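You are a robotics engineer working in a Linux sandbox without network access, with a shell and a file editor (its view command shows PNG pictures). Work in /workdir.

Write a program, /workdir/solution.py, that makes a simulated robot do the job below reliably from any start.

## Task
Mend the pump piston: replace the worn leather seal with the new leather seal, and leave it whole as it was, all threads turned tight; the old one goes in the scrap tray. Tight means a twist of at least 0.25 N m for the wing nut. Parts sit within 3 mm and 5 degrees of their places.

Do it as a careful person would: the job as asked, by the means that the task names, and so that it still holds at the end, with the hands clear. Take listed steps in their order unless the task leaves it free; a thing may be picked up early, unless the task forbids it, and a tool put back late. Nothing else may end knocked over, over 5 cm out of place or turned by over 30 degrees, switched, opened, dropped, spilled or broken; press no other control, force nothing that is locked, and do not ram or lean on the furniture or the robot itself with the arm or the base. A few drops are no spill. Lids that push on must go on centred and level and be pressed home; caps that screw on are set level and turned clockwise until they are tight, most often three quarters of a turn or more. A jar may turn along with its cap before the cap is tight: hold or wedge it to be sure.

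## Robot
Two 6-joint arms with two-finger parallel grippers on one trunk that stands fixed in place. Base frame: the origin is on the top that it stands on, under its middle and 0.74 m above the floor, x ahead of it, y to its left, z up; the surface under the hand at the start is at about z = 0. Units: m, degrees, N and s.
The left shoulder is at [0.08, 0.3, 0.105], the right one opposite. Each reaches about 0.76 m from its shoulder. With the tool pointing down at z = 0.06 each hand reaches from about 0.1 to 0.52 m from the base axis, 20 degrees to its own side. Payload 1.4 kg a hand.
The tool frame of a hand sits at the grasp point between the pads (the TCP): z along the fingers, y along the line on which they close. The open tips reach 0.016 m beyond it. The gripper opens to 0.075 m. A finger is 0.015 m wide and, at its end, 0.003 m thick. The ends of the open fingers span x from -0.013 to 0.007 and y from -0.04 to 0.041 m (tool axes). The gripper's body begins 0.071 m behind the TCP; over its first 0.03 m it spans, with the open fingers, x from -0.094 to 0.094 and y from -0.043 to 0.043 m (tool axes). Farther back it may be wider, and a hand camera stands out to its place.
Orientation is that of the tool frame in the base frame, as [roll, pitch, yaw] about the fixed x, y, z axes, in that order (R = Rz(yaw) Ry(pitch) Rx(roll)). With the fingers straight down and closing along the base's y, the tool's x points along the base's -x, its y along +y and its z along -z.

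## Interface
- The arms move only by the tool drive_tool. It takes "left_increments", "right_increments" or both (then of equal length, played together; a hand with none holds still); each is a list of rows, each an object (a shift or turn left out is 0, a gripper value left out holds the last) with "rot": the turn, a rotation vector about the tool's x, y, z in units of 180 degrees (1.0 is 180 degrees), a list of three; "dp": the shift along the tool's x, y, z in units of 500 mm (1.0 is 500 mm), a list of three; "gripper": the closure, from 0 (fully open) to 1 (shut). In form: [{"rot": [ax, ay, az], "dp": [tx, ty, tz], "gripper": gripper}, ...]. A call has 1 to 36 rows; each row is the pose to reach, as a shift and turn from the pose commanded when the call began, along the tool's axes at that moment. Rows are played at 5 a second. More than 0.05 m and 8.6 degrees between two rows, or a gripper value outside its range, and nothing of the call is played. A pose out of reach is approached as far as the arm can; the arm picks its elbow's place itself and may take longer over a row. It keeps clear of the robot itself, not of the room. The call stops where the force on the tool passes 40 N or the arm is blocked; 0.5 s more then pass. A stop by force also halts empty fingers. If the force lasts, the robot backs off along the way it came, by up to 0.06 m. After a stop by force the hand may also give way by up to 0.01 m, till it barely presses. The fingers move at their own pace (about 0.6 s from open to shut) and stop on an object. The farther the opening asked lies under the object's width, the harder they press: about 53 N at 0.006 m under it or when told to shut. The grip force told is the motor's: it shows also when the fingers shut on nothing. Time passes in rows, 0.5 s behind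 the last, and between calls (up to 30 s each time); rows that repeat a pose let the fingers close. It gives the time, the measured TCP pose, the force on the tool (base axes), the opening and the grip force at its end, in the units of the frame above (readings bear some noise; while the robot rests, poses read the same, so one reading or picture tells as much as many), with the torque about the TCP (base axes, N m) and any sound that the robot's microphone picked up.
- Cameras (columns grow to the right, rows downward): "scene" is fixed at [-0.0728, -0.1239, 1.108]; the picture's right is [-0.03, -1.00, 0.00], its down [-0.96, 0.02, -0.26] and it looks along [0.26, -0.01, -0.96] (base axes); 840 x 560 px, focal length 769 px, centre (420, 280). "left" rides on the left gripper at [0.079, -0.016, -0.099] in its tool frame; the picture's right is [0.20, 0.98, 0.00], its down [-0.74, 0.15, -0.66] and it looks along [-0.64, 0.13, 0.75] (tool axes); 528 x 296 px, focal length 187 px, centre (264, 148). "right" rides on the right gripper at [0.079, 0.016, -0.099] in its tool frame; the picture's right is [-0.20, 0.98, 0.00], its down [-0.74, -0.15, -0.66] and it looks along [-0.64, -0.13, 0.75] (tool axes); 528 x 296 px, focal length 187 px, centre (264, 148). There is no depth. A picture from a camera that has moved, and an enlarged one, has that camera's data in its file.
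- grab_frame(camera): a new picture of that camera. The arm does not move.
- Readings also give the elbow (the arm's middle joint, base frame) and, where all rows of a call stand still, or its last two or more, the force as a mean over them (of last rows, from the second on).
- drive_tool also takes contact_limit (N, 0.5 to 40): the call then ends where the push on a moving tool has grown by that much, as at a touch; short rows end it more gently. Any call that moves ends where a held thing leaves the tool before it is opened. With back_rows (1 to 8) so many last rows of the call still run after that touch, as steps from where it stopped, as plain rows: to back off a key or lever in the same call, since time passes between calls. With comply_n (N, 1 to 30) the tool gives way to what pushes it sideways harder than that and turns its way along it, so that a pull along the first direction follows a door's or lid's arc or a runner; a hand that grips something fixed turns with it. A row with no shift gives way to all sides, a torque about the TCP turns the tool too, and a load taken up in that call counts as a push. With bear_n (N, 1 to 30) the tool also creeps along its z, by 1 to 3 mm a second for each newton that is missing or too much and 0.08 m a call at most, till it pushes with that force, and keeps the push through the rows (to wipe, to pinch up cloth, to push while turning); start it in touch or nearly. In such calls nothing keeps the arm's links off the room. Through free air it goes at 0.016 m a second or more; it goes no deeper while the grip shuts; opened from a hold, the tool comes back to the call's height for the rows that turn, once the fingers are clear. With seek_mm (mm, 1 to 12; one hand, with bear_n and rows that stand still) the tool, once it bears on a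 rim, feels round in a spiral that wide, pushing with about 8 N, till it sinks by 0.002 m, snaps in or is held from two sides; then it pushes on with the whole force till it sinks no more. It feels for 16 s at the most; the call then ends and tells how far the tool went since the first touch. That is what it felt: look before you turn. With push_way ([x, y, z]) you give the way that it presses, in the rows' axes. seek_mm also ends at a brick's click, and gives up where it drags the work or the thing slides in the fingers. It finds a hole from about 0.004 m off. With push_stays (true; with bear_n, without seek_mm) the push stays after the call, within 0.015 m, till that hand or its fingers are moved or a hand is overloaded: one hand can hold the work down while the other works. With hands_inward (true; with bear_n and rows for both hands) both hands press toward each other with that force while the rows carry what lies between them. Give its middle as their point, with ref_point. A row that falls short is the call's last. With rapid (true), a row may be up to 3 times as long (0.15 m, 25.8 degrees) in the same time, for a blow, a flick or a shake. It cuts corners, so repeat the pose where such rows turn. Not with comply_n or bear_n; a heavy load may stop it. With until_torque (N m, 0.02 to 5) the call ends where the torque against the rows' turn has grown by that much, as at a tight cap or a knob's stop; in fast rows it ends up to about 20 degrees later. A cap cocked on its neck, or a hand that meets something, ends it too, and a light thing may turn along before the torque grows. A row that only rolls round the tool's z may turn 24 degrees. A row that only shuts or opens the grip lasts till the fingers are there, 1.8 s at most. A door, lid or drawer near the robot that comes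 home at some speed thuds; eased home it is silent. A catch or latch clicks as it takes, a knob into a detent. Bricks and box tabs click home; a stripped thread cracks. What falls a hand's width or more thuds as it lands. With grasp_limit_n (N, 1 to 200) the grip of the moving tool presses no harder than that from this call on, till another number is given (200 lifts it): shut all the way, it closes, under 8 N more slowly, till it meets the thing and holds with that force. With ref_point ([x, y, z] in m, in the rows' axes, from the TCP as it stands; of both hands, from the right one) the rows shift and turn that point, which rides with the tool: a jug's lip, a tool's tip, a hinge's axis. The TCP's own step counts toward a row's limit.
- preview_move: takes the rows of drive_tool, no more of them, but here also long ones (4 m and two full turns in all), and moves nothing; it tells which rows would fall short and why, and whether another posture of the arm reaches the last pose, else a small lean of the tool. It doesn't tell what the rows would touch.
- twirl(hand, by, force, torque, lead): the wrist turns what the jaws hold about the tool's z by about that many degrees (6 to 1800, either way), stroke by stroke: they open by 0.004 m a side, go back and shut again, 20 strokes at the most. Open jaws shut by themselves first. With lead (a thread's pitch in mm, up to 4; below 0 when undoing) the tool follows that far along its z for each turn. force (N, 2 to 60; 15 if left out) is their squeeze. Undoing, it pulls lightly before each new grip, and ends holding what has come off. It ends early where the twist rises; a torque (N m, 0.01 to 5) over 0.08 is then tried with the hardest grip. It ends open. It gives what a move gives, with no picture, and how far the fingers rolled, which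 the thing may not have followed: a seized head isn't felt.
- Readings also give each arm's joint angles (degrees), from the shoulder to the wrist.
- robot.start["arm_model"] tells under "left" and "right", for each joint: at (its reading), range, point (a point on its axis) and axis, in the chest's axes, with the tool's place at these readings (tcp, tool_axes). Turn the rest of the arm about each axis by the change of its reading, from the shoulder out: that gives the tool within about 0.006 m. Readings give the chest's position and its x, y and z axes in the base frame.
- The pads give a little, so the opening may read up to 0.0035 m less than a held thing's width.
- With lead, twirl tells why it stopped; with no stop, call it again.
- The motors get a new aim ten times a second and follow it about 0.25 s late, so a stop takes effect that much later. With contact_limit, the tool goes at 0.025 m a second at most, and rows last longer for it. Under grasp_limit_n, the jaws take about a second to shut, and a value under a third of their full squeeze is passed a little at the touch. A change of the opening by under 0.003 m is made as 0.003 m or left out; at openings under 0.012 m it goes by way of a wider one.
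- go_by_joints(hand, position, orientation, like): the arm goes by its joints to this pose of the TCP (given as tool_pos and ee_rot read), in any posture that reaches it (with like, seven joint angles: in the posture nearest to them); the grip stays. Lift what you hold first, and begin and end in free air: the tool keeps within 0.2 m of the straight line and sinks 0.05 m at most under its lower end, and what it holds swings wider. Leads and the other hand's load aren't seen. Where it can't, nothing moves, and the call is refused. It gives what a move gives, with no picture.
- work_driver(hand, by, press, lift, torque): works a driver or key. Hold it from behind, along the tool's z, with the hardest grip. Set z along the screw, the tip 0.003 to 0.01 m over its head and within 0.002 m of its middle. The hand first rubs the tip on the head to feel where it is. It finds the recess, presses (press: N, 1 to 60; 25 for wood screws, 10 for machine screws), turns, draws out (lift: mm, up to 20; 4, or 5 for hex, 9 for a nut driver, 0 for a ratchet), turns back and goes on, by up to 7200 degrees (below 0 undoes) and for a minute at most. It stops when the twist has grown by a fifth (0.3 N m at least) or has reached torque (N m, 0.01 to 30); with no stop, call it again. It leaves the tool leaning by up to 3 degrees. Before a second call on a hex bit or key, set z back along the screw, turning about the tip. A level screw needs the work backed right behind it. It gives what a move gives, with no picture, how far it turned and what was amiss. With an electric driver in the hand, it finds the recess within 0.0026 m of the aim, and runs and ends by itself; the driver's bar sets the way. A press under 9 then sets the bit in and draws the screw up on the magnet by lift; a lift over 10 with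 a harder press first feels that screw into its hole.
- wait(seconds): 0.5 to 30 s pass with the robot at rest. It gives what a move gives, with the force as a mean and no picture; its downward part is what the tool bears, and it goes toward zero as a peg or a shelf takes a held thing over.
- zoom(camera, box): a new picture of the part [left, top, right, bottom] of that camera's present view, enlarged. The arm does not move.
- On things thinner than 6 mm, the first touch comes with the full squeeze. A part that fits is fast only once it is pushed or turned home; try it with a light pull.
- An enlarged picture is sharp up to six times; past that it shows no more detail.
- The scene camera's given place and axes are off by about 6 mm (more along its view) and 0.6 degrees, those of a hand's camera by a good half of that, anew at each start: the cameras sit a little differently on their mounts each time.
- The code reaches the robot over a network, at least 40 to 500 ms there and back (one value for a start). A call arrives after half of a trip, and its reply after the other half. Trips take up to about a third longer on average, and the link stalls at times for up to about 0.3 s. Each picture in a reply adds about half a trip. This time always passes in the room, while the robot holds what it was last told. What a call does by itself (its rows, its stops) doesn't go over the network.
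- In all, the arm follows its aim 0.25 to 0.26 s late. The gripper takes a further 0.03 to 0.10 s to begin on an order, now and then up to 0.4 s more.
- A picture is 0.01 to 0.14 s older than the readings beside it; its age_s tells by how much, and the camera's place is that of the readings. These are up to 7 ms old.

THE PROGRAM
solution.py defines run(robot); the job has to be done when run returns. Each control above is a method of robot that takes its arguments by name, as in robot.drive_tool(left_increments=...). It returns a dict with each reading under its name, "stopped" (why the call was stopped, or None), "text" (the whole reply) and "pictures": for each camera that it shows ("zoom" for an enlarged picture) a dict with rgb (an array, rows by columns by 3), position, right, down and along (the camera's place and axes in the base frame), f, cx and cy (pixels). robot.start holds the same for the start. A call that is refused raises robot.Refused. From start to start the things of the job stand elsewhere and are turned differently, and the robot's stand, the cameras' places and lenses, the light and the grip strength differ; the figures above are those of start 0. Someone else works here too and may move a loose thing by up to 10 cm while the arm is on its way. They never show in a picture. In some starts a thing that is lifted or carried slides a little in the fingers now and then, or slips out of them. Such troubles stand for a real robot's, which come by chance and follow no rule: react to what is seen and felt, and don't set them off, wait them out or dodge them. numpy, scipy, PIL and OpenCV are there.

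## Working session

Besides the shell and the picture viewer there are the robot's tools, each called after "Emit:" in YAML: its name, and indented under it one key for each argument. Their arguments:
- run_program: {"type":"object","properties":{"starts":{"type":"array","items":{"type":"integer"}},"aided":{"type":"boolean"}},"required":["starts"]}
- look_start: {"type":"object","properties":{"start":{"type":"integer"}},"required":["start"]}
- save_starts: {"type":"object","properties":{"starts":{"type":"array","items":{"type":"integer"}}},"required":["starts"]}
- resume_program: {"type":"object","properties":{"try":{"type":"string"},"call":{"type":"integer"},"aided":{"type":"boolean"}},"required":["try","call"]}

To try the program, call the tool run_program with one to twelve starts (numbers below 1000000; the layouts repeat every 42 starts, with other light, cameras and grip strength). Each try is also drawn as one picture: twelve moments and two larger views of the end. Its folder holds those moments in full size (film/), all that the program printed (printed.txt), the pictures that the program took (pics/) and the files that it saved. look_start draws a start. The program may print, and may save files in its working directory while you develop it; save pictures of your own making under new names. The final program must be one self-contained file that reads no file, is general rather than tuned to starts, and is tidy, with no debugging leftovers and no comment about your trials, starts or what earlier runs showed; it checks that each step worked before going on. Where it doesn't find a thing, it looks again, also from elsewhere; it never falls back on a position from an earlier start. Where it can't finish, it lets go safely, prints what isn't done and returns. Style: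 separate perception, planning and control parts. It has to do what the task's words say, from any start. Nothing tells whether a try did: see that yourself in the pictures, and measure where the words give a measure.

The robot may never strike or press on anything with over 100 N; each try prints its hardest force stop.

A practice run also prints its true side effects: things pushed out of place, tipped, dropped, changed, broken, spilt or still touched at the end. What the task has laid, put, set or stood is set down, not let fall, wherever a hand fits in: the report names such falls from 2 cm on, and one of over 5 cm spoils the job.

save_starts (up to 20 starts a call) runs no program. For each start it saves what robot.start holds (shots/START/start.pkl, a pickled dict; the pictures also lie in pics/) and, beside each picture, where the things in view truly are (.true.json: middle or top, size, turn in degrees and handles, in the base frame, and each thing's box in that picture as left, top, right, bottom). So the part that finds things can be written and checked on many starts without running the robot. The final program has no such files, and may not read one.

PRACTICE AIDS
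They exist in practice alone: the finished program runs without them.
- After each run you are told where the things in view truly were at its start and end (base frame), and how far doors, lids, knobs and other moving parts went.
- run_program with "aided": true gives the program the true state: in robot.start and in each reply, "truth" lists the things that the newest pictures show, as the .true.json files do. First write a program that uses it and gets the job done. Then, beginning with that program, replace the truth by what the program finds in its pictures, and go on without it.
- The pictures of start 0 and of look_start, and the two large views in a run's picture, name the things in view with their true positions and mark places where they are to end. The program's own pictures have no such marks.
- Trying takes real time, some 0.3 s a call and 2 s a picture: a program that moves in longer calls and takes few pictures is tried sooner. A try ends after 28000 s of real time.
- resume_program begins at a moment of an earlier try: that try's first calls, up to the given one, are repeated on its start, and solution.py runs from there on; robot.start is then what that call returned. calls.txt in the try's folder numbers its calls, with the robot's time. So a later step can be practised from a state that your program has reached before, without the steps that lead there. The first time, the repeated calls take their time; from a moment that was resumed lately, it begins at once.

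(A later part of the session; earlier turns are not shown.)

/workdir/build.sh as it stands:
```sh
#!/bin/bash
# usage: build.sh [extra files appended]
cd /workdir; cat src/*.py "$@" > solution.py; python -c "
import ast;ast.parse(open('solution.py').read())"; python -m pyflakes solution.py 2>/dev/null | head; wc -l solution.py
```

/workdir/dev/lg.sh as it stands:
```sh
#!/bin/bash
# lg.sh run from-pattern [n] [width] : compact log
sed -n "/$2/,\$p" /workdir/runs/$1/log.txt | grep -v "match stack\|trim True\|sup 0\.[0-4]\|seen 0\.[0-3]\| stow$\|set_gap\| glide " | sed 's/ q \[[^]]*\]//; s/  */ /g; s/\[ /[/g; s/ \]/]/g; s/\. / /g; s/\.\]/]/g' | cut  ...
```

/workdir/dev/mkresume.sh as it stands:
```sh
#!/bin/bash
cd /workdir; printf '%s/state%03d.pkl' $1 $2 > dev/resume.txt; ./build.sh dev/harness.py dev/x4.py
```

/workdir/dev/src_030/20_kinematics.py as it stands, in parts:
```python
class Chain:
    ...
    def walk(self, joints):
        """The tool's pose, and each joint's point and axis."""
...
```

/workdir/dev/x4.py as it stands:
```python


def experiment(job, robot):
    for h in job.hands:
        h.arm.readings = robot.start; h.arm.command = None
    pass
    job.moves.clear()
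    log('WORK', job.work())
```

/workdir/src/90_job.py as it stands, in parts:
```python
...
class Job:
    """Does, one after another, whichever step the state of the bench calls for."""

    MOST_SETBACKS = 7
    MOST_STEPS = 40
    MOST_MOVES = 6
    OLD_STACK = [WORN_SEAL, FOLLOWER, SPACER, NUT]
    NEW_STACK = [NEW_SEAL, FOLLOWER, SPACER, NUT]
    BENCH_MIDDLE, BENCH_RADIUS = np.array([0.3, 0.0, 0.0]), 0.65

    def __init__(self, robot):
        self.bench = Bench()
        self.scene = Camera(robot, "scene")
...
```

```bash
cd /workdir && dev/lg.sh 037_start8 "stand_up" 32 130; dev/mkresume.sh 036_start25 188
```

```text
267.3 #144 stand_up follower@120/0
267.3 #144 take follower@120/0 w26 h-90 p41
271.9 #146 see_on_table follower@120/0
271.9 #147 match follower@120 pic 147 sup 0.83 seen 1.00 at [495.7 -321.9 0.1] d [-1.1 1.6 0.8 -1.7 0.1 -0.1]
271.9 #147 -> follower@120/0
271.9 #147 close_on follower@120/0 [495.7 -321.9 0.1] 1.539 w26 h-90 p41
284.3 #154 shut F[0 -0 1] Tz 0.00 gap 25.9/34
284.3 #154 lift 0.030
286.3 #155 park right
286.3 #156 match follower@80 pic 156 sup 0.89 seen 0.89 at [492.3 -339.3 37.2] d [-1.2 -0.5 -0.1 -1 1.3 0.1]
286.3 #156 see_held True grip [18.4 -14.1 36.8] tilt 41.2 at [492.3 -339.3 37.2]
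286.3 #156 set_down St[214 25 0]
293.1 #158 match follower@80 pic 158 sup 0.82 seen 0.96 at [209.4 22.9 30.4] d [-2.7 2 -7.1 1.1 3.9 0.9]
293.1 #158 see_held True grip [24.8 -14.6 41.4] tilt 4.5 at [209.4 22.9 30.4]
293.1 #158 lower [214.2 25.5 0] 1.128
295.8 #159 -> True
295.8 #159 let_go
299.1 #161 see_on_table follower@80/0
299.1 #164 match follower pic 164 sup 0.83 seen 1.00 at [250.5 29.3 26.7] d [-17.8 4.5 1.5 -16.4 -2.1 -1.6]
299.1 #164 match follower pic 164 sup 0.83 seen 1.00 at [250.8 29.2 26.5] d [-17.4 4.1 2.3 -1.7 0.8 -1.5]
299.1 #164 -> follower@120/0
299.1 #164 stand_up follower@120/0
313.8 #165 calibrate
321.4 #168 match fingers pic 168 sup 0.99 seen 1.00 at [265.4 -95.8 185.1] d [-2.2 -0.7 -0.3 0 -0 0]
342.3 #178 take follower@120/0 w50 h180 p35
345.9 #179 see_on_table follower@120/0
345.9 #180 match follower@120 pic 180 sup 0.91 seen 1.00 at [246.1 25.7 -1.9] d [-3.7 -6.5 -4.4 -2 -0.7 -0.1]
345.9 #180 -> follower@120/0
345.9 #180 close_on follower@120/0 [246.1 25.7 -1.9] 1.817 w50 h180 p35
355.1 #185 shut F[0 -0 0] Tz 0.01 gap 47.7/35
355.1 #185 lift 0.028
357.0 #186 park left
2451 solution.py
```

Emit:
resume_program:
  try: "036_start25"
  call: 188

```text
start 25: the program ran to its end; ended at 722 s after 232 calls; force stops 0; side effects: none; picture: runs/038_start25/film.png
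truly, at the start (base frame, m): piston body middle [0.31, 0.07, 0.059], turned -90.0 degrees; new leather seal middle [0.408, 0.169, 0.009], turned 175.0 degrees; follower middle [0.31, 0.07, 0.089], turned -90.0 degrees; spacer middle [0.31, 0.07, 0.108], turned -90.0 degrees; wing nut middle [0.31, 0.07, 0.126], turned -90.0 degrees; worn leather seal middle [0.31, 0.07, 0.081], turned -90.0 degrees; scrap tray top [0.34, -0.2, 0.004], turned -90.0 degrees; scrap tray middle [0.34, -0.2, 0.015], turned -90.0 degrees; leaflet middle [0.585, 0.09, 0.133], turned -88.0 degrees; pump barrel middle [0.64, -0.43, 0.108], turned -90.0 degrees; tallow tin middle [0.68, 0.49, 0.023], turned -80.0 degrees; bench oiler middle [0.67, 0.61, 0.086], turned -60.0 degrees
truly, at the end (base frame, m): piston body middle [0.31, 0.07, 0.059], turned -90.0 degrees; new leather seal middle [0.31, 0.07, 0.08], turned 153.0 degrees; follower middle [0.31, 0.07, 0.089], turned -91.0 degrees; spacer middle [0.31, 0.07, 0.108], turned -91.0 degrees; wing nut middle [0.31, 0.07, 0.126], turned -121.0 degrees; worn leather seal middle [0.339, -0.198, 0.013], turned 147.0 degrees; scrap tray top [0.34, -0.2, 0.004], turned -90.0 degrees; scrap tray middle [0.34, -0.2, 0.015], turned -90.0 degrees
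```

```bash
cd /workdir && dev/lg.sh 038_start25 "stand_up" 22 130; dev/mkresume.sh 036_start27 347
```

```text
331.4 #188 stand_up worn seal@30/0
331.4 #188 take worn seal@30/0 w60 h0 p-10
337.0 #190 see_on_table worn seal@30/0
337.0 #191 match seal@30 pic 191 sup 0.90 seen 1.00 at [319.9 -245.2 4.2] d [-0.7 -1.3 1.2 -1.1 -0.1 -0.6]
337.0 #191 -> worn seal@30/0
337.0 #191 close_on worn seal@30/0 [319.9 -245.2 4.2] 1.538 w60 h0 p-10
344.7 #196 shut F[-0 -1 1] Tz 0.05 gap 59.5/11
344.7 #196 lift 0.034
346.6 #197 park right
346.6 #198 match seal@10 pic 198 sup 0.81 seen 0.99 at [320.9 -249.8 53.3] d [0.5 0.5 0.5 -1.3 -1.3 -2.2]
346.6 #198 see_held True grip [4.7 -0.3 23.7] tilt 21.2 at [320.9 -249.8 53.3]
346.6 #198 set_down St[144 -74 0]
350.1 #200 match seal@10 pic 200 sup 0.85 seen 0.98 at [141.8 -73.3 38.8] d [0.1 0.2 -0.1 -0.4 -0.5 -2.8]
350.1 #200 see_held True grip [4.5 -0.4 23.8] tilt 0.8 at [141.8 -73.3 38.8]
350.1 #200 lower [143.6 -74.3 0] 1.216
352.7 #201 -> True
352.7 #201 let_go
355.9 #203 see_on_table worn seal@10/0
355.9 #204 match seal pic 204 sup 0.84 seen 1.00 at [144.6 -74.6 0.5] d [0.8 2.6 2.8 0.1 0 -0]
355.9 #204 -> worn seal
355.9 #204 scrap worn seal
355.9 #204 pick_up worn seal  (left right)
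2451 solution.py
```

Emit:
resume_program:
  try: "036_start27"
  call: 347

```text
start 27: the program ran to its end; ended at 979 s after 195 calls; force stops 0; side effects: none; picture: runs/039_start27/film.png
truly, at the start (base frame, m): piston body middle [0.31, 0.07, 0.059], turned -90.0 degrees; new leather seal middle [0.382, 0.263, 0.009], turned 174.0 degrees; follower middle [0.31, 0.07, 0.089], turned -90.0 degrees; spacer middle [0.31, 0.07, 0.108], turned -90.0 degrees; wing nut middle [0.31, 0.07, 0.126], turned -90.0 degrees; worn leather seal middle [0.31, 0.07, 0.081], turned -90.0 degrees; scrap tray top [0.34, -0.2, 0.004], turned -90.0 degrees; scrap tray middle [0.34, -0.2, 0.015], turned -90.0 degrees; pump barrel middle [0.64, -0.43, 0.108], turned -90.0 degrees; leaflet middle [0.581, -0.051, 0.133], turned -89.0 degrees; tallow tin middle [0.68, 0.49, 0.023], turned -80.0 degrees; bench oiler middle [0.67, 0.61, 0.086], turned -60.0 degrees
truly, at the end (base frame, m): piston body middle [0.31, 0.07, 0.059], turned -90.0 degrees; new leather seal middle [0.31, 0.07, 0.08], turned 139.0 degrees; follower middle [0.31, 0.07, 0.089], turned 54.0 degrees; spacer middle [0.31, 0.07, 0.108], turned -90.0 degrees; wing nut middle [0.31, 0.07, 0.126], turned 59.0 degrees; worn leather seal middle [0.337, -0.198, 0.013], turned -24.0 degrees; scrap tray top [0.34, -0.2, 0.004], turned -90.0 degrees; scrap tray middle [0.34, -0.2, 0.015], turned -90.0 degrees
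```

```bash
cd /workdir && grep -h "TRUTH" runs/*/log.txt | grep "wing nut" | sed 's/.*TRUTH wing nut //' | awk '{print}' | sort | uniq | head -40; echo; grep -h "TRUTH" runs/03[236]*/log.txt | grep "follower" | sed 's/.*tilt //' | sort -n | uniq -c | tr '\n' ';'; echo; grep -h "TRUTH" runs/03[236]*/log.txt | grep "spacer" | sed 's/.*TRUTH spacer //'
```

```text
[0.11, 0.019, 0.01] [-0.008, 0.027] yaw -99.0 tilt 90
[0.153, 0.001, 0.008] [-0.006, 0.023] yaw -164.0 tilt 125
[0.157, -0.016, 0.01] [-0.008, 0.027] yaw 116.0 tilt 90
[0.161, 0.185, 0.014] [-0.004, 0.031] yaw 150.0 tilt 90
[0.183, -0.182, 0.014] [-0.004, 0.031] yaw 150.0 tilt 89
[0.19, 0.035, 0.012] [0.0, 0.023] yaw -152.0 tilt 0
[0.191, 0.052, 0.012] [0.0, 0.023] yaw -166.0 tilt 0
[0.193, 0.014, 0.01] [-0.008, 0.027] yaw -91.0 tilt 90
[0.193, 0.052, 0.012] [0.0, 0.023] yaw -165.0 tilt 0
[0.205, -0.008, 0.01] [-0.008, 0.027] yaw -139.0 tilt 90
[0.295, 0.008, 0.016] [-0.005, 0.037] yaw -152.0 tilt 144
[0.308, -0.183, 0.01] [-0.008, 0.027] yaw -113.0 tilt 90
[0.347, 0.215, 0.012] [0.0, 0.023] yaw 6.0 tilt 0
[0.385, -0.296, 0.01] [-0.008, 0.027] yaw -4.0 tilt 90
[0.385, 0.262, 0.012] [0.0, 0.023] yaw -36.0 tilt 0
[0.396, -0.11, 0.012] [0.0, 0.023] yaw 51.0 tilt 0

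     22 0;      1 16;      7 122;      1 161;      1 180;
[0.34, 0.123, 0.016] [0.01, 0.022] yaw -11.0 tilt 180
[-0.764, 0.043, -0.723] [-0.741, -0.704] yaw -179.0 tilt 90
[0.418, 0.164, 0.006] [0.0, 0.012] yaw -12.0 tilt 0
[0.29, 0.178, 0.048] [0.041, 0.054] yaw 80.0 tilt 180
[-1.648, 0.116, -0.723] [-0.747, -0.699] yaw 172.0 tilt 90
```

```bash
cd /workdir && sed -i 's/MOST_SETBACKS = 7/MOST_SETBACKS = 14/; s/MOST_STEPS = 40/MOST_STEPS = 70/' src/90_job.py && ./build.sh && awk 'length>110{print FILENAME":"FNR": "length}' src/*.py; python3 - <<'E'
import ast,re,collections
s=open('/workdir/solution.py').read(); t=ast.parse(s)
names=set()
for n in ast.walk(t):
    if isinstance(n,(ast.FunctionDef,ast.ClassDef)): names.add(n.name)
    if isinstance(n,ast.Name) and isinstance(n.ctx,ast.Store): names.add(n.id)
    if isinstance(n,ast.Attribute) and isinstance(n.ctx,ast.Store): names.add(n.attr)
    if isinstance(n,ast.alias): names.add(n.asname or n.name)
    if isinstance(n,ast.arg): names.add(n.arg)
print([n for n in names if len(re.findall(r'\b'+re.escape(n)+r'\b',s))<2])
for f in ast.walk(t):
    if isinstance(f,ast.FunctionDef):
        st={n.id for n in ast.walk(f) if isinstance(n,ast.Name) and isinstance(n.ctx,ast.Store)}|{a.arg for a in f.args.args}
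        ld={n.id for n in ast.walk(f) if isinstance(n,ast.Name) and isinstance(n.ctx,ast.Load)}
        if st-ld-{'_','self'}: print(f.name,st-ld-{'_','self'})
E
cat src/20_kinematics.py; ./build.sh dev/harness.py
```

```text
2328 solution.py
src/55_finding.py:123: 111
src/60_planning.py:308: 112
src/70_control.py:92: 112
src/80_skills.py:141: 111
src/80_skills.py:293: 113
src/85_nut.py:74: 112
src/90_job.py:135: 113
['__call__']
edges {'eye'}
hides {'eye'}
edges {'eye'}
hides {'eye'}
class Chain:
    """Forward and inverse kinematics of one arm, in the terms of its readings."""

    JOINTS = [0, 1, 3, 4, 5, 6]
    ELBOW_RANGE = 20 * DEG, 146 * DEG  # short of the stretched arm, and of the wrist meeting the shoulder

    def __init__(self, start, side):
        model = start["arm_model"][side]
        chest = np.array(start["chest position"])
        self.rest = np.radians(model["at"])[self.JOINTS]
        self.limits = np.radians(model["range"])[self.JOINTS]
        self.limits[2] = self.ELBOW_RANGE
        self.points = np.array(model["point"])[self.JOINTS] + chest
        self.axes = unit(np.array(model["axis"])[self.JOINTS])
        self.tool = frame(nearest_rotation(np.array(model["tool_axes"]).T), model["tcp"] + chest)
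        self.base = self.points[0]
        out = unit(np.cross(self.axes[1], UP))
        wrist = self.points[5] + self.axes[5] * ((self.points[4] - self.points[5]) @ self.axes[5])
        self.wrist = apply(inverse(self.tool), wrist)
        corners = [complex((p - self.base) @ out, p[2]) for p in (*self.points[1:4], wrist)]
        self.shoulder = corners[0]
        self.links = np.diff(corners)
        self.heading = heading(out)

    def walk(self, joints):
        """The tool's pose, and each joint's point and axis."""
        rotation, shift = np.eye(3), np.zeros(3)
        points, axes = [], []
        for point, axis, change in zip(self.points, self.axes, joints - self.rest):
            points.append(rotation @ point + shift)
            axes.append(rotation @ axis)
            rotation = rotation @ turn(axis * change)
            shift = points[-1] - rotation @ point
        return frame(rotation, shift) @ self.tool, np.array(points), np.array(axes)

    def pose(self, joints):
        return self.walk(joints)[0]

    def jacobian(self, joints):
        pose, points, axes = self.walk(joints)
        return np.vstack([np.cross(axes, pose[:3, 3] - points).T, axes.T])

    def joints(self, pose):
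        """The elbow-up joint angles for a pose, or None where the links are too short."""
        pointing = pose[:3, 2]
        wrist = apply(pose, self.wrist)
        bearing = heading(wrist - self.base)
        out = along(bearing)
        hand = complex(pointing @ out, pointing[2])
        upper, fore, drop = np.abs(self.links)
        span = complex((wrist - self.base) @ out, wrist[2]) - drop * hand / abs(hand) - self.shoulder
        cosine = (upper ** 2 + abs(span) ** 2 - fore ** 2) / (2 * upper * abs(span))
        if abs(cosine) > 0.998:
            return None
        elbow = upper * span / abs(span) * np.exp(1j * np.arccos(cosine))
        pitches = np.angle(self.links / np.array([elbow, span - elbow, hand]))
        change = np.zeros(6)
        change[0] = wrap(bearing - self.heading) * np.sign(self.axes[0, 2])
        change[1:4] = np.diff(np.r_[0.0, pitches])
        left = (turn(self.axes[0] * change[0]) @ turn(self.axes[1] * pitches[2])).T
        left = left @ pose[:3, :3] @ self.tool[:3, :3].T
        lean, roll = self.axes[4], self.axes[5]
        change[4] = np.arctan2(np.cross(roll, left @ roll) @ lean, roll @ left @ roll)
        change[5] = rotvec_of(turn(-lean * change[4]) @ left) @ roll
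        return self.rest + change

    def room(self, joints):
        """How far the joint that is nearest to an end of its range stays from it."""
        if joints is None:
            return -np.inf
        return float(min((joints - self.limits[:, 0]).min(), (self.limits[:, 1] - joints).min()))


class Calibration:
    """Where the tool truly is at given joint readings, learnt from sightings of a known thing.

    Its errors are the joints' zeros, a shift of the arm's base, and a shift and turn of the tool."""

    SPREAD = np.r_[[2 * DEG] * 6, 15 * MM, 15 * MM, 5 * MM, [3 * MM] * 3, [0.4 * DEG] * 3]
    NOISE = np.r_[[0.8 * MM] * 3, [0.25 * DEG] * 3]

    def __init__(self, chain):
        self.chain = chain
        self.errors = np.zeros(15)
        self.sightings = []

    def pose(self, joints, errors=None):
        errors = self.errors if errors is None else errors
        tool = self.chain.pose(joints + errors[:6]) @ displaced(np.eye(4), errors[9:])
        return shifted(tool, errors[6:9])

    def joints(self, pose):
        flange = shifted(pose, -self.errors[6:9]) @ inverse(displaced(np.eye(4), self.errors[9:]))
        joints = self.chain.joints(flange)
        return None if joints is None else joints - self.errors[:6]

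    def learn(self, joints, seen_from_tool, true_pose):
        self.sightings.append((joints, seen_from_tool, true_pose))

        def misfit(scaled):
            misses = [difference(self.pose(angles, scaled * self.SPREAD) @ seen, true) / self.NOISE
                      for angles, seen, true in self.sightings]
            return np.concatenate([*misses, scaled])

        scaled = least_squares(misfit, self.errors / self.SPREAD, loss="soft_l1", f_scale=2, max_nfev=12).x
        self.errors = scaled * self.SPREAD

2443 solution.py
```

Emit:
run_program:
  starts: [51,52,53,54,55,56,57,58,59,60,61,62]

```text
start 51: the program ran to its end; ended at 1060 s after 640 calls; force stops 0; side effects: none; picture: runs/040_start51/film.png
truly, at the start (base frame, m): piston body middle [0.31, -0.03, 0.059], turned -90.0 degrees; new leather seal middle [0.218, 0.174, 0.009], turned 177.0 degrees; follower middle [0.31, -0.03, 0.089], turned -90.0 degrees; spacer middle [0.31, -0.03, 0.108], turned -90.0 degrees; wing nut middle [0.31, -0.03, 0.126], turned -90.0 degrees; worn leather seal middle [0.31, -0.03, 0.081], turned -90.0 degrees; scrap tray top [0.34, -0.3, 0.004], turned -90.0 degrees; scrap tray middle [0.34, -0.3, 0.015], turned -90.0 degrees; leaflet middle [0.513, 0.069, 0.133], turned -99.0 degrees; tallow tin middle [0.68, 0.39, 0.023], turned -80.0 degrees; pump barrel middle [0.64, -0.53, 0.108], turned -90.0 degrees; bench oiler middle [0.67, 0.51, 0.086], turned -60.0 degrees
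truly, at the end (base frame, m): piston body middle [0.31, -0.03, 0.059], turned -90.0 degrees; new leather seal middle [0.31, -0.03, 0.08], turned 153.0 degrees; follower middle [0.31, -0.03, 0.089], turned -110.0 degrees; spacer middle [0.31, -0.03, 0.108], turned -60.0 degrees; wing nut middle [0.31, -0.03, 0.126], turned -30.0 degrees; worn leather seal middle [0.335, -0.299, 0.013], turned -140.0 degrees; scrap tray top [0.34, -0.3, 0.004], turned -90.0 degrees; scrap tray middle [0.34, -0.3, 0.015], turned -90.0 degrees
Done: the new seal is fitted, the wing nut is tight and the worn seal lies in the tray.

start 52: the program ran to its end; ended at 796 s after 498 calls; force stops 0; side effects: none; picture: runs/040_start52/film.png
truly, at the start (base frame, m): piston body middle [0.31, 0.07, 0.059], turned -90.0 degrees; new leather seal middle [0.335, 0.187, 0.009], turned 5.0 degrees; follower middle [0.31, 0.07, 0.089], turned -90.0 degrees; spacer middle [0.31, 0.07, 0.108], turned -90.0 degrees; wing nut middle [0.31, 0.07, 0.126], turned -90.0 degrees; worn leather seal middle [0.31, 0.07, 0.081], turned -90.0 degrees; scrap tray top [0.34, -0.2, 0.004], turned -90.0 degrees; scrap tray middle [0.34, -0.2, 0.015], turned -90.0 degrees; pump barrel middle [0.64, -0.43, 0.108], turned -90.0 degrees; leaflet middle [0.591, 0.039, 0.133], turned -109.0 degrees; tallow tin middle [0.68, 0.49, 0.023], turned -80.0 degrees; bench oiler middle [0.67, 0.61, 0.086], turned -60.0 degrees
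truly, at the end (base frame, m): piston body middle [0.31, 0.07, 0.059], turned -90.0 degrees; new leather seal middle [0.31, 0.07, 0.08], turned -89.0 degrees; follower middle [0.31, 0.07, 0.089], turned -97.0 degrees; spacer middle [0.31, 0.07, 0.108], turned -88.0 degrees; wing nut middle [0.31, 0.07, 0.126], turned -119.0 degrees; worn leather seal middle [0.333, -0.199, 0.013], turned -142.0 degrees; scrap tray top [0.34, -0.2, 0.004], turned -90.0 degrees; scrap tray middle [0.34, -0.2, 0.015], turned -90.0 degrees
Done: the new seal is fitted, the wing nut is tight and the worn seal lies in the tray.

start 53: the program ran to its end; ended at 788 s after 416 calls; force stops 0; side effects: none; picture: runs/040_start53/film.png
truly, at the start (base frame, m): piston body middle [0.31, 0.07, 0.059], turned -90.0 degrees; new leather seal middle [0.246, 0.214, 0.009], turned 119.0 degrees; follower middle [0.31, 0.07, 0.089], turned -90.0 degrees; spacer middle [0.31, 0.07, 0.108], turned -90.0 degrees; wing nut middle [0.31, 0.07, 0.126], turned -90.0 degrees; worn leather seal middle [0.31, 0.07, 0.081], turned -90.0 degrees; scrap tray top [0.34, -0.2, 0.004], turned -90.0 degrees; scrap tray middle [0.34, -0.2, 0.015], turned -90.0 degrees; pump barrel middle [0.64, -0.43, 0.108], turned -90.0 degrees; leaflet middle [0.623, 0.095, 0.133], turned -86.0 degrees; tallow tin middle [0.68, 0.49, 0.023], turned -80.0 degrees; bench oiler middle [0.67, 0.61, 0.086], turned -60.0 degrees
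truly, at the end (base frame, m): piston body middle [0.31, 0.07, 0.059], turned -90.0 degrees; new leather seal middle [0.31, 0.07, 0.08], turned 72.0 degrees; follower middle [0.31, 0.07, 0.089], turned -91.0 degrees; spacer middle [0.31, 0.07, 0.108], turned -90.0 degrees; wing nut middle [0.31, 0.07, 0.126], turned -123.0 degrees; worn leather seal middle [0.334, -0.199, 0.013], turned -157.0 degrees; scrap tray top [0.34, -0.2, 0.004], turned -90.0 degrees; scrap tray middle [0.34, -0.2, 0.015], turned -90.0 degrees
Setback: a pose is out of the right arm's reach
Setback: a pose is out of the right arm's reach
Done: the new seal is fitted, the wing nut is tight and the worn seal lies in the tray.

start 54: the program ran to its end; ended at 661 s after 402 calls; force stops 0; side effects: none; picture: runs/040_start54/film.png
truly, at the start (base frame, m): piston body middle [0.26, -0.18, 0.059], turned -90.0 degrees; new leather seal middle [0.363, -0.198, 0.009], turned -52.0 degrees; follower middle [0.26, -0.18, 0.089], turned -90.0 degrees; spacer middle [0.26, -0.18, 0.108], turned -90.0 degrees; wing nut middle [0.26, -0.18, 0.126], turned -90.0 degrees; worn leather seal middle [0.26, -0.18, 0.081], turned -90.0 degrees; scrap tray top [0.29, -0.45, 0.004], turned -90.0 degrees; leaflet middle [0.573, -0.21, 0.133], turned -100.0 degrees; scrap tray middle [0.29, -0.45, 0.015], turned -90.0 degrees; bench oiler middle [0.62, 0.36, 0.086], turned -60.0 degrees; tallow tin middle [0.63, 0.24, 0.023], turned -80.0 degrees; pump barrel middle [0.59, -0.68, 0.108], turned -90.0 degrees
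truly, at the end (base frame, m): new leather seal middle [0.26, -0.18, 0.08], turned -55.0 degrees; follower middle [0.26, -0.18, 0.089], turned -90.0 degrees; spacer middle [0.26, -0.18, 0.108], turned -90.0 degrees; wing nut middle [0.26, -0.18, 0.126], turned -45.0 degrees; worn leather seal middle [0.292, -0.453, 0.013], turned -125.0 degrees; scrap tray top [0.29, -0.45, 0.004], turned -90.0 degrees; scrap tray middle [0.29, -0.45, 0.015], turned -90.0 degrees
Done: the new seal is fitted, the wing nut is tight and the worn seal lies in the tray.

start 55: the program ran to its end; ended at 898 s after 571 calls; force stops 0; side effects: none; picture: runs/040_start55/film.png
truly, at the start (base frame, m): piston body middle [0.26, -0.28, 0.059], turned -90.0 degrees; new leather seal middle [0.38, -0.148, 0.009], turned -71.0 degrees; follower middle [0.26, -0.28, 0.089], turned -90.0 degrees; spacer middle [0.26, -0.28, 0.108], turned -90.0 degrees; wing nut middle [0.26, -0.28, 0.126], turned -90.0 degrees; worn leather seal middle [0.26, -0.28, 0.081], turned -90.0 degrees; scrap tray top [0.29, -0.55, 0.004], turned -90.0 degrees; leaflet middle [0.591, -0.354, 0.133], turned -87.0 degrees; bench oiler middle [0.62, 0.26, 0.086], turned -60.0 degrees; tallow tin middle [0.63, 0.14, 0.023], turned -80.0 degrees; scrap tray middle [0.29, -0.55, 0.015], turned -90.0 degrees; guest cup middle [0.211, 0.681, 0.042], turned -135.0 degrees
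truly, at the end (base frame, m): worn leather seal middle [0.291, -0.549, 0.013], turned -102.0 degrees; scrap tray top [0.29, -0.55, 0.004], turned -90.0 degrees; scrap tray middle [0.29, -0.55, 0.015], turned -90.0 degrees; guest cup middle [0.211, 0.681, 0.042], turned -135.0 degrees; breakfast tray middle [0.235, 0.745, 0.013], turned -90.0 degrees; filter pot middle [0.215, 0.807, 0.037], turned -90.0 degrees; guest saucer middle [0.342, 0.745, 0.014], turned -90.0 degrees
Done: the new seal is fitted, the wing nut is tight and the worn seal lies in the tray.

start 56: the program ran to its end; ended at 637 s after 347 calls; force stops 0; side effects: none; picture: runs/040_start56/film.png
truly, at the start (base frame, m): piston body middle [0.31, -0.18, 0.059], turned -90.0 degrees; new leather seal middle [0.201, -0.184, 0.009], turned 132.0 degrees; follower middle [0.31, -0.18, 0.089], turned -90.0 degrees; spacer middle [0.31, -0.18, 0.108], turned -90.0 degrees; wing nut middle [0.31, -0.18, 0.126], turned -90.0 degrees; worn leather seal middle [0.31, -0.18, 0.081], turned -90.0 degrees; scrap tray top [0.34, -0.45, 0.004], turned -90.0 degrees; scrap tray middle [0.34, -0.45, 0.015], turned -90.0 degrees; leaflet middle [0.639, -0.125, 0.133], turned -94.0 degrees; bench oiler middle [0.67, 0.36, 0.086], turned -60.0 degrees; tallow tin middle [0.68, 0.24, 0.023], turned -80.0 degrees
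truly, at the end (base frame, m): piston body middle [0.31, -0.18, 0.059], turned -90.0 degrees; new leather seal middle [0.31, -0.18, 0.08], turned -18.0 degrees; follower middle [0.31, -0.18, 0.089], turned -90.0 degrees; spacer middle [0.31, -0.18, 0.108], turned -89.0 degrees; wing nut middle [0.31, -0.18, 0.126], turned -50.0 degrees; worn leather seal middle [0.341, -0.45, 0.013], turned -114.0 degrees; scrap tray top [0.34, -0.45, 0.004], turned -90.0 degrees; scrap tray middle [0.34, -0.45, 0.015], turned -90.0 degrees; breakfast tray middle [0.285, 0.845, 0.013], turned -90.0 degrees
Done: the new seal is fitted, the wing nut is tight and the worn seal lies in the tray.

start 57: the program ran to its end; ended at 675 s after 320 calls; force stops 0; side effects: none; picture: runs/040_start57/film.png
truly, at the start (base frame, m): piston body middle [0.31, 0.07, 0.059], turned -90.0 degrees; new leather seal middle [0.209, 0.163, 0.009], turned -3.0 degrees; follower middle [0.31, 0.07, 0.089], turned -90.0 degrees; spacer middle [0.31, 0.07, 0.108], turned -90.0 degrees; wing nut middle [0.31, 0.07, 0.126], turned -90.0 degrees; worn leather seal middle [0.31, 0.07, 0.081], turned -90.0 degrees; scrap tray top [0.34, -0.2, 0.004], turned -90.0 degrees; scrap tray middle [0.34, -0.2, 0.015], turned -90.0 degrees; pump barrel middle [0.64, -0.43, 0.108], turned -90.0 degrees; leaflet middle [0.57, 0.055, 0.133], turned -84.0 degrees; tallow tin middle [0.68, 0.49, 0.023], turned -80.0 degrees; bench oiler middle [0.67, 0.61, 0.086], turned -60.0 degrees
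truly, at the end (base frame, m): piston body middle [0.31, 0.07, 0.059], turned -90.0 degrees; new leather seal middle [0.31, 0.07, 0.081], turned 4.0 degrees; follower middle [0.195, -0.028, 0.013], turned -83.0 degrees; spacer middle [0.308, 0.212, 0.006], turned -68.0 degrees; wing nut middle [0.189, 0.053, 0.012], turned -167.0 degrees; worn leather seal middle [0.334, -0.201, 0.013], turned -141.0 degrees; scrap tray top [0.34, -0.2, 0.004], turned -90.0 degrees; scrap tray middle [0.34, -0.2, 0.015], turned -90.0 degrees
Setback: the follower left the fingers
Setback: moving the follower about does not help
Setback: moving the follower about does not help
Setback: moving the follower about does not help
Setback: moving the follower about does not help
Setback: moving the follower about does not help
Setback: moving the follower about does not help
Setback: moving the follower about does not help
Setback: moving the follower about does not help
Setback: moving the follower about does not help
Setback: moving the follower about does not help
Setback: moving the follower about does not help
Setback: moving the follower about does not help
Setback: moving the follower about does not help
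Not done: the follower is not on its seat; the spacer is not on its seat; the wing nut is not on its seat; the wing nut has not been turned tight.

start 58: the program ran to its end; ended at 878 s after 458 calls; force stops 0; side effects: none; picture: runs/040_start58/film.png
truly, at the start (base frame, m): piston body middle [0.31, 0.07, 0.059], turned -90.0 degrees; new leather seal middle [0.172, 0.183, 0.009], turned -115.0 degrees; follower middle [0.31, 0.07, 0.089], turned -90.0 degrees; spacer middle [0.31, 0.07, 0.108], turned -90.0 degrees; wing nut middle [0.31, 0.07, 0.126], turned -90.0 degrees; worn leather seal middle [0.31, 0.07, 0.081], turned -90.0 degrees; scrap tray top [0.34, -0.2, 0.004], turned -90.0 degrees; scrap tray middle [0.34, -0.2, 0.015], turned -90.0 degrees; leaflet middle [0.649, 0.2, 0.133], turned -91.0 degrees; pump barrel middle [0.64, -0.43, 0.108], turned -90.0 degrees; tallow tin middle [0.68, 0.49, 0.023], turned -80.0 degrees; bench oiler middle [0.67, 0.61, 0.086], turned -60.0 degrees
truly, at the end (base frame, m): piston body middle [0.31, 0.07, 0.059], turned -90.0 degrees; new leather seal middle [0.31, 0.07, 0.08], turned 114.0 degrees; follower middle [0.31, 0.07, 0.089], turned -89.0 degrees; spacer middle [0.31, 0.07, 0.108], turned -90.0 degrees; wing nut middle [0.31, 0.07, 0.126], turned -118.0 degrees; worn leather seal middle [0.336, -0.2, 0.013], turned -125.0 degrees; scrap tray top [0.34, -0.2, 0.004], turned -90.0 degrees; scrap tray middle [0.34, -0.2, 0.015], turned -90.0 degrees
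Done: the new seal is fitted, the wing nut is tight and the worn seal lies in the tray.

start 59: the program ran to its end; ended at 852 s after 448 calls; force stops 0; side effects: none; picture: runs/040_start59/film.png
truly, at the start (base frame, m): piston body middle [0.31, 0.07, 0.059], turned -90.0 degrees; new leather seal middle [0.301, 0.217, 0.009], turned -124.0 degrees; follower middle [0.31, 0.07, 0.089], turned -90.0 degrees; spacer middle [0.31, 0.07, 0.108], turned -90.0 degrees; wing nut middle [0.31, 0.07, 0.126], turned -90.0 degrees; worn leather seal middle [0.31, 0.07, 0.081], turned -90.0 degrees; scrap tray top [0.34, -0.2, 0.004], turned -90.0 degrees; scrap tray middle [0.34, -0.2, 0.015], turned -90.0 degrees; pump barrel middle [0.64, -0.43, 0.108], turned -90.0 degrees; leaflet middle [0.651, 0.039, 0.133], turned -91.0 degrees; tallow tin middle [0.68, 0.49, 0.023], turned -80.0 degrees; bench oiler middle [0.67, 0.61, 0.086], turned -60.0 degrees
truly, at the end (base frame, m): piston body middle [0.31, 0.07, 0.059], turned -90.0 degrees; new leather seal middle [0.31, 0.07, 0.08], turned -147.0 degrees; follower middle [0.31, 0.07, 0.089], turned -91.0 degrees; spacer middle [0.31, 0.07, 0.108], turned -90.0 degrees; wing nut middle [0.31, 0.07, 0.126], turned -122.0 degrees; worn leather seal middle [0.333, -0.2, 0.013], turned -140.0 degrees; scrap tray top [0.34, -0.2, 0.004], turned -90.0 degrees; scrap tray middle [0.34, -0.2, 0.015], turned -90.0 degrees
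Done: the new seal is fitted, the wing nut is tight and the worn seal lies in the tray.

start 60: the program ran to its end; ended at 871 s after 540 calls; force stops 0; side effects: none; picture: runs/040_start60/film.png
truly, at the start (base frame, m): piston body middle [0.26, 0.02, 0.059], turned -90.0 degrees; new leather seal middle [0.353, 0.265, 0.009], turned -73.0 degrees; follower middle [0.26, 0.02, 0.089], turned -90.0 degrees; spacer middle [0.26, 0.02, 0.108], turned -90.0 degrees; wing nut middle [0.26, 0.02, 0.126], turned -90.0 degrees; worn leather seal middle [0.26, 0.02, 0.081], turned -90.0 degrees; scrap tray top [0.29, -0.25, 0.004], turned -90.0 degrees; scrap tray middle [0.29, -0.25, 0.015], turned -90.0 degrees; leaflet middle [0.551, -0.072, 0.133], turned -83.0 degrees; pump barrel middle [0.59, -0.48, 0.108], turned -90.0 degrees; tallow tin middle [0.63, 0.44, 0.023], turned -80.0 degrees; bench oiler middle [0.62, 0.56, 0.086], turned -60.0 degrees
truly, at the end (base frame, m): piston body middle [0.26, 0.02, 0.059], turned -90.0 degrees; new leather seal middle [0.26, 0.02, 0.08], turned -121.0 degrees; follower middle [0.26, 0.02, 0.089], turned -141.0 degrees; spacer middle [0.26, 0.021, 0.108], turned -92.0 degrees; wing nut middle [0.26, 0.02, 0.126], turned -133.0 degrees; worn leather seal middle [0.283, -0.253, 0.013], turned -121.0 degrees; scrap tray top [0.29, -0.25, 0.004], turned -90.0 degrees; scrap tray middle [0.29, -0.25, 0.015], turned -90.0 degrees
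Done: the new seal is fitted, the wing nut is tight and the worn seal lies in the tray.

start 61: the program ran to its end; ended at 755 s after 383 calls; force stops 0; side effects: none; picture: runs/040_start61/film.png
truly, at the start (base frame, m): piston body middle [0.26, 0.02, 0.059], turned -90.0 degrees; new leather seal middle [0.269, 0.213, 0.009], turned 104.0 degrees; follower middle [0.26, 0.02, 0.089], turned -90.0 degrees; spacer middle [0.26, 0.02, 0.108], turned -90.0 degrees; wing nut middle [0.26, 0.02, 0.126], turned -90.0 degrees; worn leather seal middle [0.26, 0.02, 0.081], turned -90.0 degrees; scrap tray top [0.29, -0.25, 0.004], turned -90.0 degrees; scrap tray middle [0.29, -0.25, 0.015], turned -90.0 degrees; pump barrel middle [0.59, -0.48, 0.108], turned -90.0 degrees; tallow tin middle [0.63, 0.44, 0.023], turned -80.0 degrees; leaflet middle [0.523, -0.002, 0.133], turned -90.0 degrees; bench oiler middle [0.62, 0.56, 0.086], turned -60.0 degrees
truly, at the end (base frame, m): piston body middle [0.26, 0.02, 0.059], turned -91.0 degrees; new leather seal middle [0.26, 0.02, 0.08], turned 71.0 degrees; follower middle [0.26, 0.02, 0.089], turned -130.0 degrees; spacer middle [0.26, 0.02, 0.108], turned -90.0 degrees; wing nut middle [0.26, 0.02, 0.126], turned -132.0 degrees; worn leather seal middle [0.284, -0.251, 0.013], turned -151.0 degrees; scrap tray top [0.29, -0.25, 0.004], turned -90.0 degrees; scrap tray middle [0.29, -0.25, 0.015], turned -90.0 degrees
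Done: the new seal is fitted, the wing nut is tight and the worn seal lies in the tray.

start 62: the program ran to its end; ended at 787 s after 413 calls; force stops 0; side effects: none; picture: runs/040_start62/film.png
truly, at the start (base frame, m): piston body middle [0.26, 0.02, 0.059], turned -90.0 degrees; new leather seal middle [0.277, 0.236, 0.009], turned 97.0 degrees; follower middle [0.26, 0.02, 0.089], turned -90.0 degrees; spacer middle [0.26, 0.02, 0.108], turned -90.0 degrees; wing nut middle [0.26, 0.02, 0.126], turned -90.0 degrees; worn leather seal middle [0.26, 0.02, 0.081], turned -90.0 degrees; scrap tray top [0.29, -0.25, 0.004], turned -90.0 degrees; scrap tray middle [0.29, -0.25, 0.015], turned -90.0 degrees; pump barrel middle [0.59, -0.48, 0.108], turned -90.0 degrees; tallow tin middle [0.63, 0.44, 0.023], turned -80.0 degrees; leaflet middle [0.54, 0.009, 0.133], turned -86.0 degrees; bench oiler middle [0.62, 0.56, 0.086], turned -60.0 degrees
truly, at the end (base frame, m): piston body middle [0.26, 0.02, 0.059], turned -90.0 degrees; new leather seal middle [0.26, 0.019, 0.08], turned 60.0 degrees; follower middle [0.26, 0.02, 0.089], turned -93.0 degrees; spacer middle [0.26, 0.02, 0.108], turned -91.0 degrees; wing nut middle [0.26, 0.02, 0.126], turned -134.0 degrees; worn leather seal middle [0.287, -0.25, 0.013], turned -143.0 degrees; scrap tray top [0.29, -0.25, 0.004], turned -90.0 degrees; scrap tray middle [0.29, -0.25, 0.015], turned -90.0 degrees
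Setback: the wing nut is not as it was
Done: the new seal is fitted, the wing nut is tight and the worn seal lies in the tray.
```

```bash
cd /workdir && dev/lg.sh 040_start57 "left the fingers" 400 130 | grep -v "match\|see_held\|lower\|let_go\|lift\|shut\|-> True" | head -48; echo ....; grep -B8 "out of the right" runs/040_start53/log.txt | sed 's/ q \[[^]]*\]//; s/  */ /g' | cut -c1-150; ls runs/040_start57/state* | tr '\n' ' ' | sed 's/runs.040_start57.state//g'
```

```text
446.8 #215 retreat
494.2 #235 park right
494.2 #236 set_down St[194 -25 0]
540.7 #251 park left
540.7 #252 set_down St[194 -25 0]
573.6 #267 park left
573.6 #268 set_down St[194 -25 0]
607.7 #283 park left
607.7 #284 set_down St[194 -25 0]
639.9 #298 park left
639.9 #299 set_down St[194 -25 0]
650.8 #306 retreat
652.6 #307 retreat
653.8 #308 retreat
654.9 #309 retreat
656.0 #310 retreat
657.1 #311 retreat
658.3 #312 retreat
659.5 #313 retreat
660.6 #314 retreat
661.7 #315 retreat
662.8 #316 retreat
664.0 #317 retreat
665.1 #318 retreat
666.2 #319 give_up
674.5 #320 end; real 1262 cpu 93
674.5 #320 left errors [0.02 0.03 0.08 -1.79 -0.08 -0.87 -0.68 0.28 0.05 -0.1 -0.22 -0.88 0.39 0.02 0.18] lead [0.57 1.35 1.4 1.54
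674.5 #320 right errors [-0.81 0.23 0.32 0.09 0.31 0.21 -0.29 0.65 0.33 -0.42 0.33 -0.69 -0.51 -0.34 0.01] lead [0.16 1.17 1.35 1.
....
314.3 #156 close_on worn seal [292.9 70.7 72.1] 1.007 w60 h0 p15
317.2 #157 glide r n5 err [0.1 1.5 2.4] at [292. 71. 101.] F[2. 5. 2.] Tz 0.03 gap 75.0/0
319.7 #159 trim True err [0.4 0.4 1.3]
321.3 #160 glide r n2 err [0.4 0.1 3. ] at [293. 70. 96.] F[-3. -3. -2.] Tz 0.00 gap 75.0/0
322.9 #161 glide r n2 err [ 0.2 -0. 2.9] at [293. 70. 96.] F[-3. -6. -1.] Tz -0.02 gap 75.0/0
324.6 #162 glide r n2 err [-0.4 0.1 2.7] at [293. 70. 96.] F[-0. -0. -0.] Tz 0.03 gap 75.0/0
326.4 #163 shut F[1. 2. 1.] Tz 0.04 gap 60.0/9
326.4 #163 lift 0.135
326.4 #163 SETBACK in lift a pose is out of the right arm's reach
326.4 #163 retreat
327.4 #164 lift 0.135
327.4 #164 SETBACK in lift a pose is out of the right arm's reach
000.pkl 015.pkl 116.pkl 129.pkl 142.pkl 177.pkl 206.pkl 218.pkl 225.pkl 242.pkl 259.pkl 275.pkl 291.pkl 306.pkl 307.pkl 308.pkl 309.pkl 310.pkl 311.pkl 312.pkl 313.pkl 314.pkl 315.pkl 316.pkl 317.pkl 318.pkl 
```

```bash
cd /workdir && sed -n '/#206 /,/#259 /p' runs/040_start57/log.txt | grep -v "match stack\|trim True\|sup 0\.[0-4]\| stow$\|set_gap\|see_held" | sed 's/ q \[[^]]*\]//; s/  */ /g' | cut -c1-130 | grep -v " glide" | head -60; echo ...;  sed -n '/#150 /,/#175 /p' runs/040_start53/log.txt | grep -v "match stack\|trim True\|sup 0\.[0-4]\| stow$\|set_gap" | sed 's/  */ /g' | cut -c1-170 | head -40
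```

```text
428.1 #206 match seal pic 206 sup 0.93 seen 0.92 at [312.6 74.5 72.9] d [-0.5 -0.1 0.5 0.1 0.3 -0. ]
428.1 #206 fit follower
428.1 #206 pick_up follower . (left right)
428.1 #206 take follower w24 h0 p15
432.9 #207 see_on_table follower
432.9 #208 match follower pic 208 sup 0.81 seen 1.00 at [191.5 -23.8 2.8] d [ 1.3 0.6 -0. -0.2 0.1 -0. ]
432.9 #208 -> follower
432.9 #208 close_on follower [191.5 -23.8 2.8] -1.189 w24 h0 p15
440.8 #212 shut F[ 0. -1. 1.] Tz -0.01 gap 23.3/33
440.8 #212 lift 0.033
442.9 #213 -> left
442.9 #214 match follower pic 214 sup 0.80 seen 0.88 at [188.6 -21.8 37.5] d [-0.2 -0.4 -0.1 -0.4 0.2 -0. ]
442.9 #214 put_on_rod
442.9 #214 start_on_rod -0.725 0.005
446.8 #215 !! drive_tool heard: thud | stopped in row 6 (left hand): the held thing left the tool; the commanded pose is now the m
446.8 #215 SETBACK in start_on_rod the follower left the fingers
446.8 #215 retreat
451.4 #218 find follower
458.5 #222 see_on_table follower
458.5 #225 match follower pic 225 sup 0.74 seen 1.00 at [264.9 4.6 7.2] d [-6. 7.1 2.6 7.5 2.7 -4.9]
458.5 #225 -> follower@20/0
458.5 #225 stand_up follower@20/0
471.9 #226 take follower@20/0 w24 h180 p35
479.4 #228 see_on_table follower@20/0
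479.4 #229 match follower@20 pic 229 sup 0.74 seen 1.00 at [262.8 3.8 1.9] d [-1.5 0.3 1.4 0.1 -0.2 -1.8]
479.4 #229 match follower pic 229 sup 0.73 seen 1.00 at [263.1 4.4 9. ] d [-1.5 -0. 3.8 3.1 -6.4 -1.8]
479.4 #229 match follower pic 229 sup 0.72 seen 1.00 at [262.5 3.5 9.6] d [-3. -1.3 -1.6 -3.9 10.3 0.5]
479.4 #229 -> follower@20/0
479.4 #229 close_on follower@20/0 [262.8 3.8 1.9] -2.100 w24 h180 p35
492.1 #234 shut F[ 1. 0. -0.] Tz 0.02 gap 23.8/33
492.1 #234 lift 0.032
494.2 #235 park right
494.2 #236 match follower@0 pic 236 sup 0.73 seen 0.94 at [259.5 -0.5 44.1] d [-0.2 -0.5 0.2 0. 0.3 -0. ]
494.2 #236 set_down St[194. -25. 0.]
497.2 #238 match follower@0 pic 238 sup 0.78 seen 0.94 at [193.8 -26.1 35.6] d [ 0.2 0.3 -0.4 -0.1 -0. -0. ]
497.2 #238 lower [194.3 -25.3 0. ] -2.026
500.5 #239 -> True
500.5 #239 let_go
504.1 #241 see_on_table follower@0/0
504.1 #242 match follower@0 pic 242 sup 0.78 seen 1.00 at [192. -29.3 3.3] d [ 0.1 -0.1 1.1 0. -0.1 -0. ]
504.1 #242 -> follower@0/0
504.1 #242 stand_up follower@0/0
520.8 #243 take follower@0/0 w50 h0 p-0
530.0 #245 see_on_table follower@0/0
530.0 #246 match follower@0 pic 246 sup 0.83 seen 1.00 at [195.4 -33. 5.1] d [ 3.3 -3.7 1.9 -0.1 0.4 0. ]
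530.0 #246 -> follower@0/0
530.0 #246 close_on follower@0/0 [195.4 -33. 5.1] -1.189 w50 h0 p-0
538.6 #250 shut F[ 0. -1. 1.] Tz 0.04 gap 48.3/33
538.6 #250 lift 0.035
540.7 #251 park left
540.7 #252 match follower@0 pic 252 sup 0.79 seen 0.96 at [196.4 -35.7 34.8] d [ 0.5 -1.4 -0.5 -0.4 0.2 -0. ]
540.7 #252 set_down St[194. -25. 0.]
543.1 #254 match follower@0 pic 254 sup 0.77 seen 0.96 at [193.4 -23.7 29.8] d [-0. -0. 0. -0. -0.1 -0. ]
543.1 #254 lower [194.3 -25.3 0. ] -1.179
547.8 #256 -> True
547.8 #256 let_go
551.5 #258 see_on_table follower@0/0
551.5 #259 match follower@0 pic 259 sup 0.87 seen 1.00 at [193.3 -25.6 5. ] d [-0.6 1.1 0.4 -0.3 0.2 -0. ]
...
308.8 #151 glide r n6 err [ 2.7 0.9 -6.2] q [-0.1 1.1 -0.3 -0. 0.2 0. ] at [273. 40. 177.] F[-1. -2. -4.] Tz 0.03 gap 75.0/0
312.2 #153 glide r n6 err [-1. -0.3 0.6] q [ 0.1 -0.2 0.3 -0. 0.2 0.4] at [279. 46. 167.] F[ 1. 0. -0.] Tz -0.08 gap 75.0/0
312.2 #154 take worn seal w60 h0 p15
314.3 #155 glide r n1 err [-2.1 -2.4 -0.2] q [ 0. -0.3 0.4 0.4 0.1 0.2] at [283. 54. 146.] F[-3. -5. -4.] Tz 0.00 gap 75.0/0
314.3 #156 close_on worn seal [292.9 70.7 72.1] 1.007 w60 h0 p15
317.2 #157 glide r n5 err [0.1 1.5 2.4] q [ 0.1 0.2 -0.8 0.4 0. 0.1] at [292. 71. 101.] F[2. 5. 2.] Tz 0.03 gap 75.0/0
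321.3 #160 glide r n2 err [0.4 0.1 3. ] q [-0. -0.3 -0.1 0.1 0. -0. ] at [293. 70. 96.] F[-3. -3. -2.] Tz 0.00 gap 75.0/0
322.9 #161 glide r n2 err [ 0.2 -0. 2.9] q [-0. -0.4 -0. 0. -0. -0. ] at [293. 70. 96.] F[-3. -6. -1.] Tz -0.02 gap 75.0/0
324.6 #162 glide r n2 err [-0.4 0.1 2.7] q [ 0. -0.3 -0. 0.1 0. 0. ] at [293. 70. 96.] F[-0. -0. -0.] Tz 0.03 gap 75.0/0
326.4 #163 shut F[1. 2. 1.] Tz 0.04 gap 60.0/9
326.4 #163 lift 0.135
326.4 #163 SETBACK in lift a pose is out of the right arm's reach
326.4 #163 retreat
327.4 #164 lift 0.135
327.4 #164 SETBACK in lift a pose is out of the right arm's reach
327.4 #164 park right
327.4 #165 match seal pic 165 sup 0.70 seen 1.00 at [293.1 70.5 72.6] d [ 0. -0.1 0.5 -0. 0.1 -0. ]
327.4 #165 see_held True grip [ 4.2 -0.1 22.6] tilt 0.1 at [293.1 70.5 72.6]
327.4 #165 set_down St[ 194. -130. 0.]
332.3 #166 glide r n13 err [ 0.3 -3.2 2. ] q [-0.5 -0.7 0.1 0.5 -0.1 -1.1] at [ 193. -135. 65.] F[-1. -1. -1.] Tz 0.03 gap 60.0/8
332.3 #167 match seal pic 167 sup 0.74 seen 1.00 at [ 193.8 -134. 42. ] d [-0.3 -0.5 -0. -1.8 1.3 0. ]
332.3 #167 see_held True grip [ 4.9 -0.1 22.5] tilt 2.1 at [ 193.8 -134. 42. ]
332.3 #167 lower [ 193.8 -130.4 0. ] 0.903
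335.7 #168 glide r n7 err [-2. -1.8 1.9] q [-0. -0. -0.6 1.4 0. 0.4] at [ 191. -133. 22.] F[-1. 1. 5.] Tz -0.02 gap 60.0/9
335.7 #168 -> True
335.7 #168 let_go
339.2 #170 glide r n5 err [ 0. -0.1 -2.9] q [-0. -0.3 0.9 -1. -0. -0. ] at [ 181. -145. 72.] F[-0. -2. -1.] Tz 0.00 gap 72.0/0
339.2 #170 see_on_table worn seal
339.2 #171 match seal pic 171 sup 0.81 seen 1.00 at [ 191.3 -133.3 0.2] d [-0.2 -0.9 0.8 -0.4 0.2 0. ]
339.2 #171 -> worn seal
339.2 #171 scrap worn seal
339.2 #171 pick_up worn seal . (left right)
339.2 #171 take worn seal w60 h0 p-0
345.0 #172 glide r n4 err [-0.6 -0.7 -2.7] q [ 0. -0.1 0.7 -0.7 0.1 0.2] at [ 191. -133. 72.] F[-2. -2. -4.] Tz 0.00 gap 75.0/0
345.0 #172 see_on_table worn seal
345.0 #173 match seal pic 173 sup 0.80 seen 1.00 at [ 190.4 -134.8 0.4] d [-0.9 -1.5 0.2 -0.3 0.7 0. ]
345.0 #173 -> worn seal
345.0 #173 close_on worn seal [ 190.4 -134.8 0.4] 1.165 w60 h0 p-0
347.6 #174 glide r n4 err [-1.4 -1.3 0.4] q [ 0.1 -0.1 0.1 0.4 0.1 -0.2] at [ 189. -135. 26.] F[ 0. -0. -0.] Tz 0.00 gap 75.0/0
352.8 #178 glide r n2 err [-0.4 -0.5 -0.3] q [ 0. -0. 0.1 0. 0.1 0. ] at [ 190. -134. 20.] F[ 1. -0. 0.] Tz 0.00 gap 75.0/0
```

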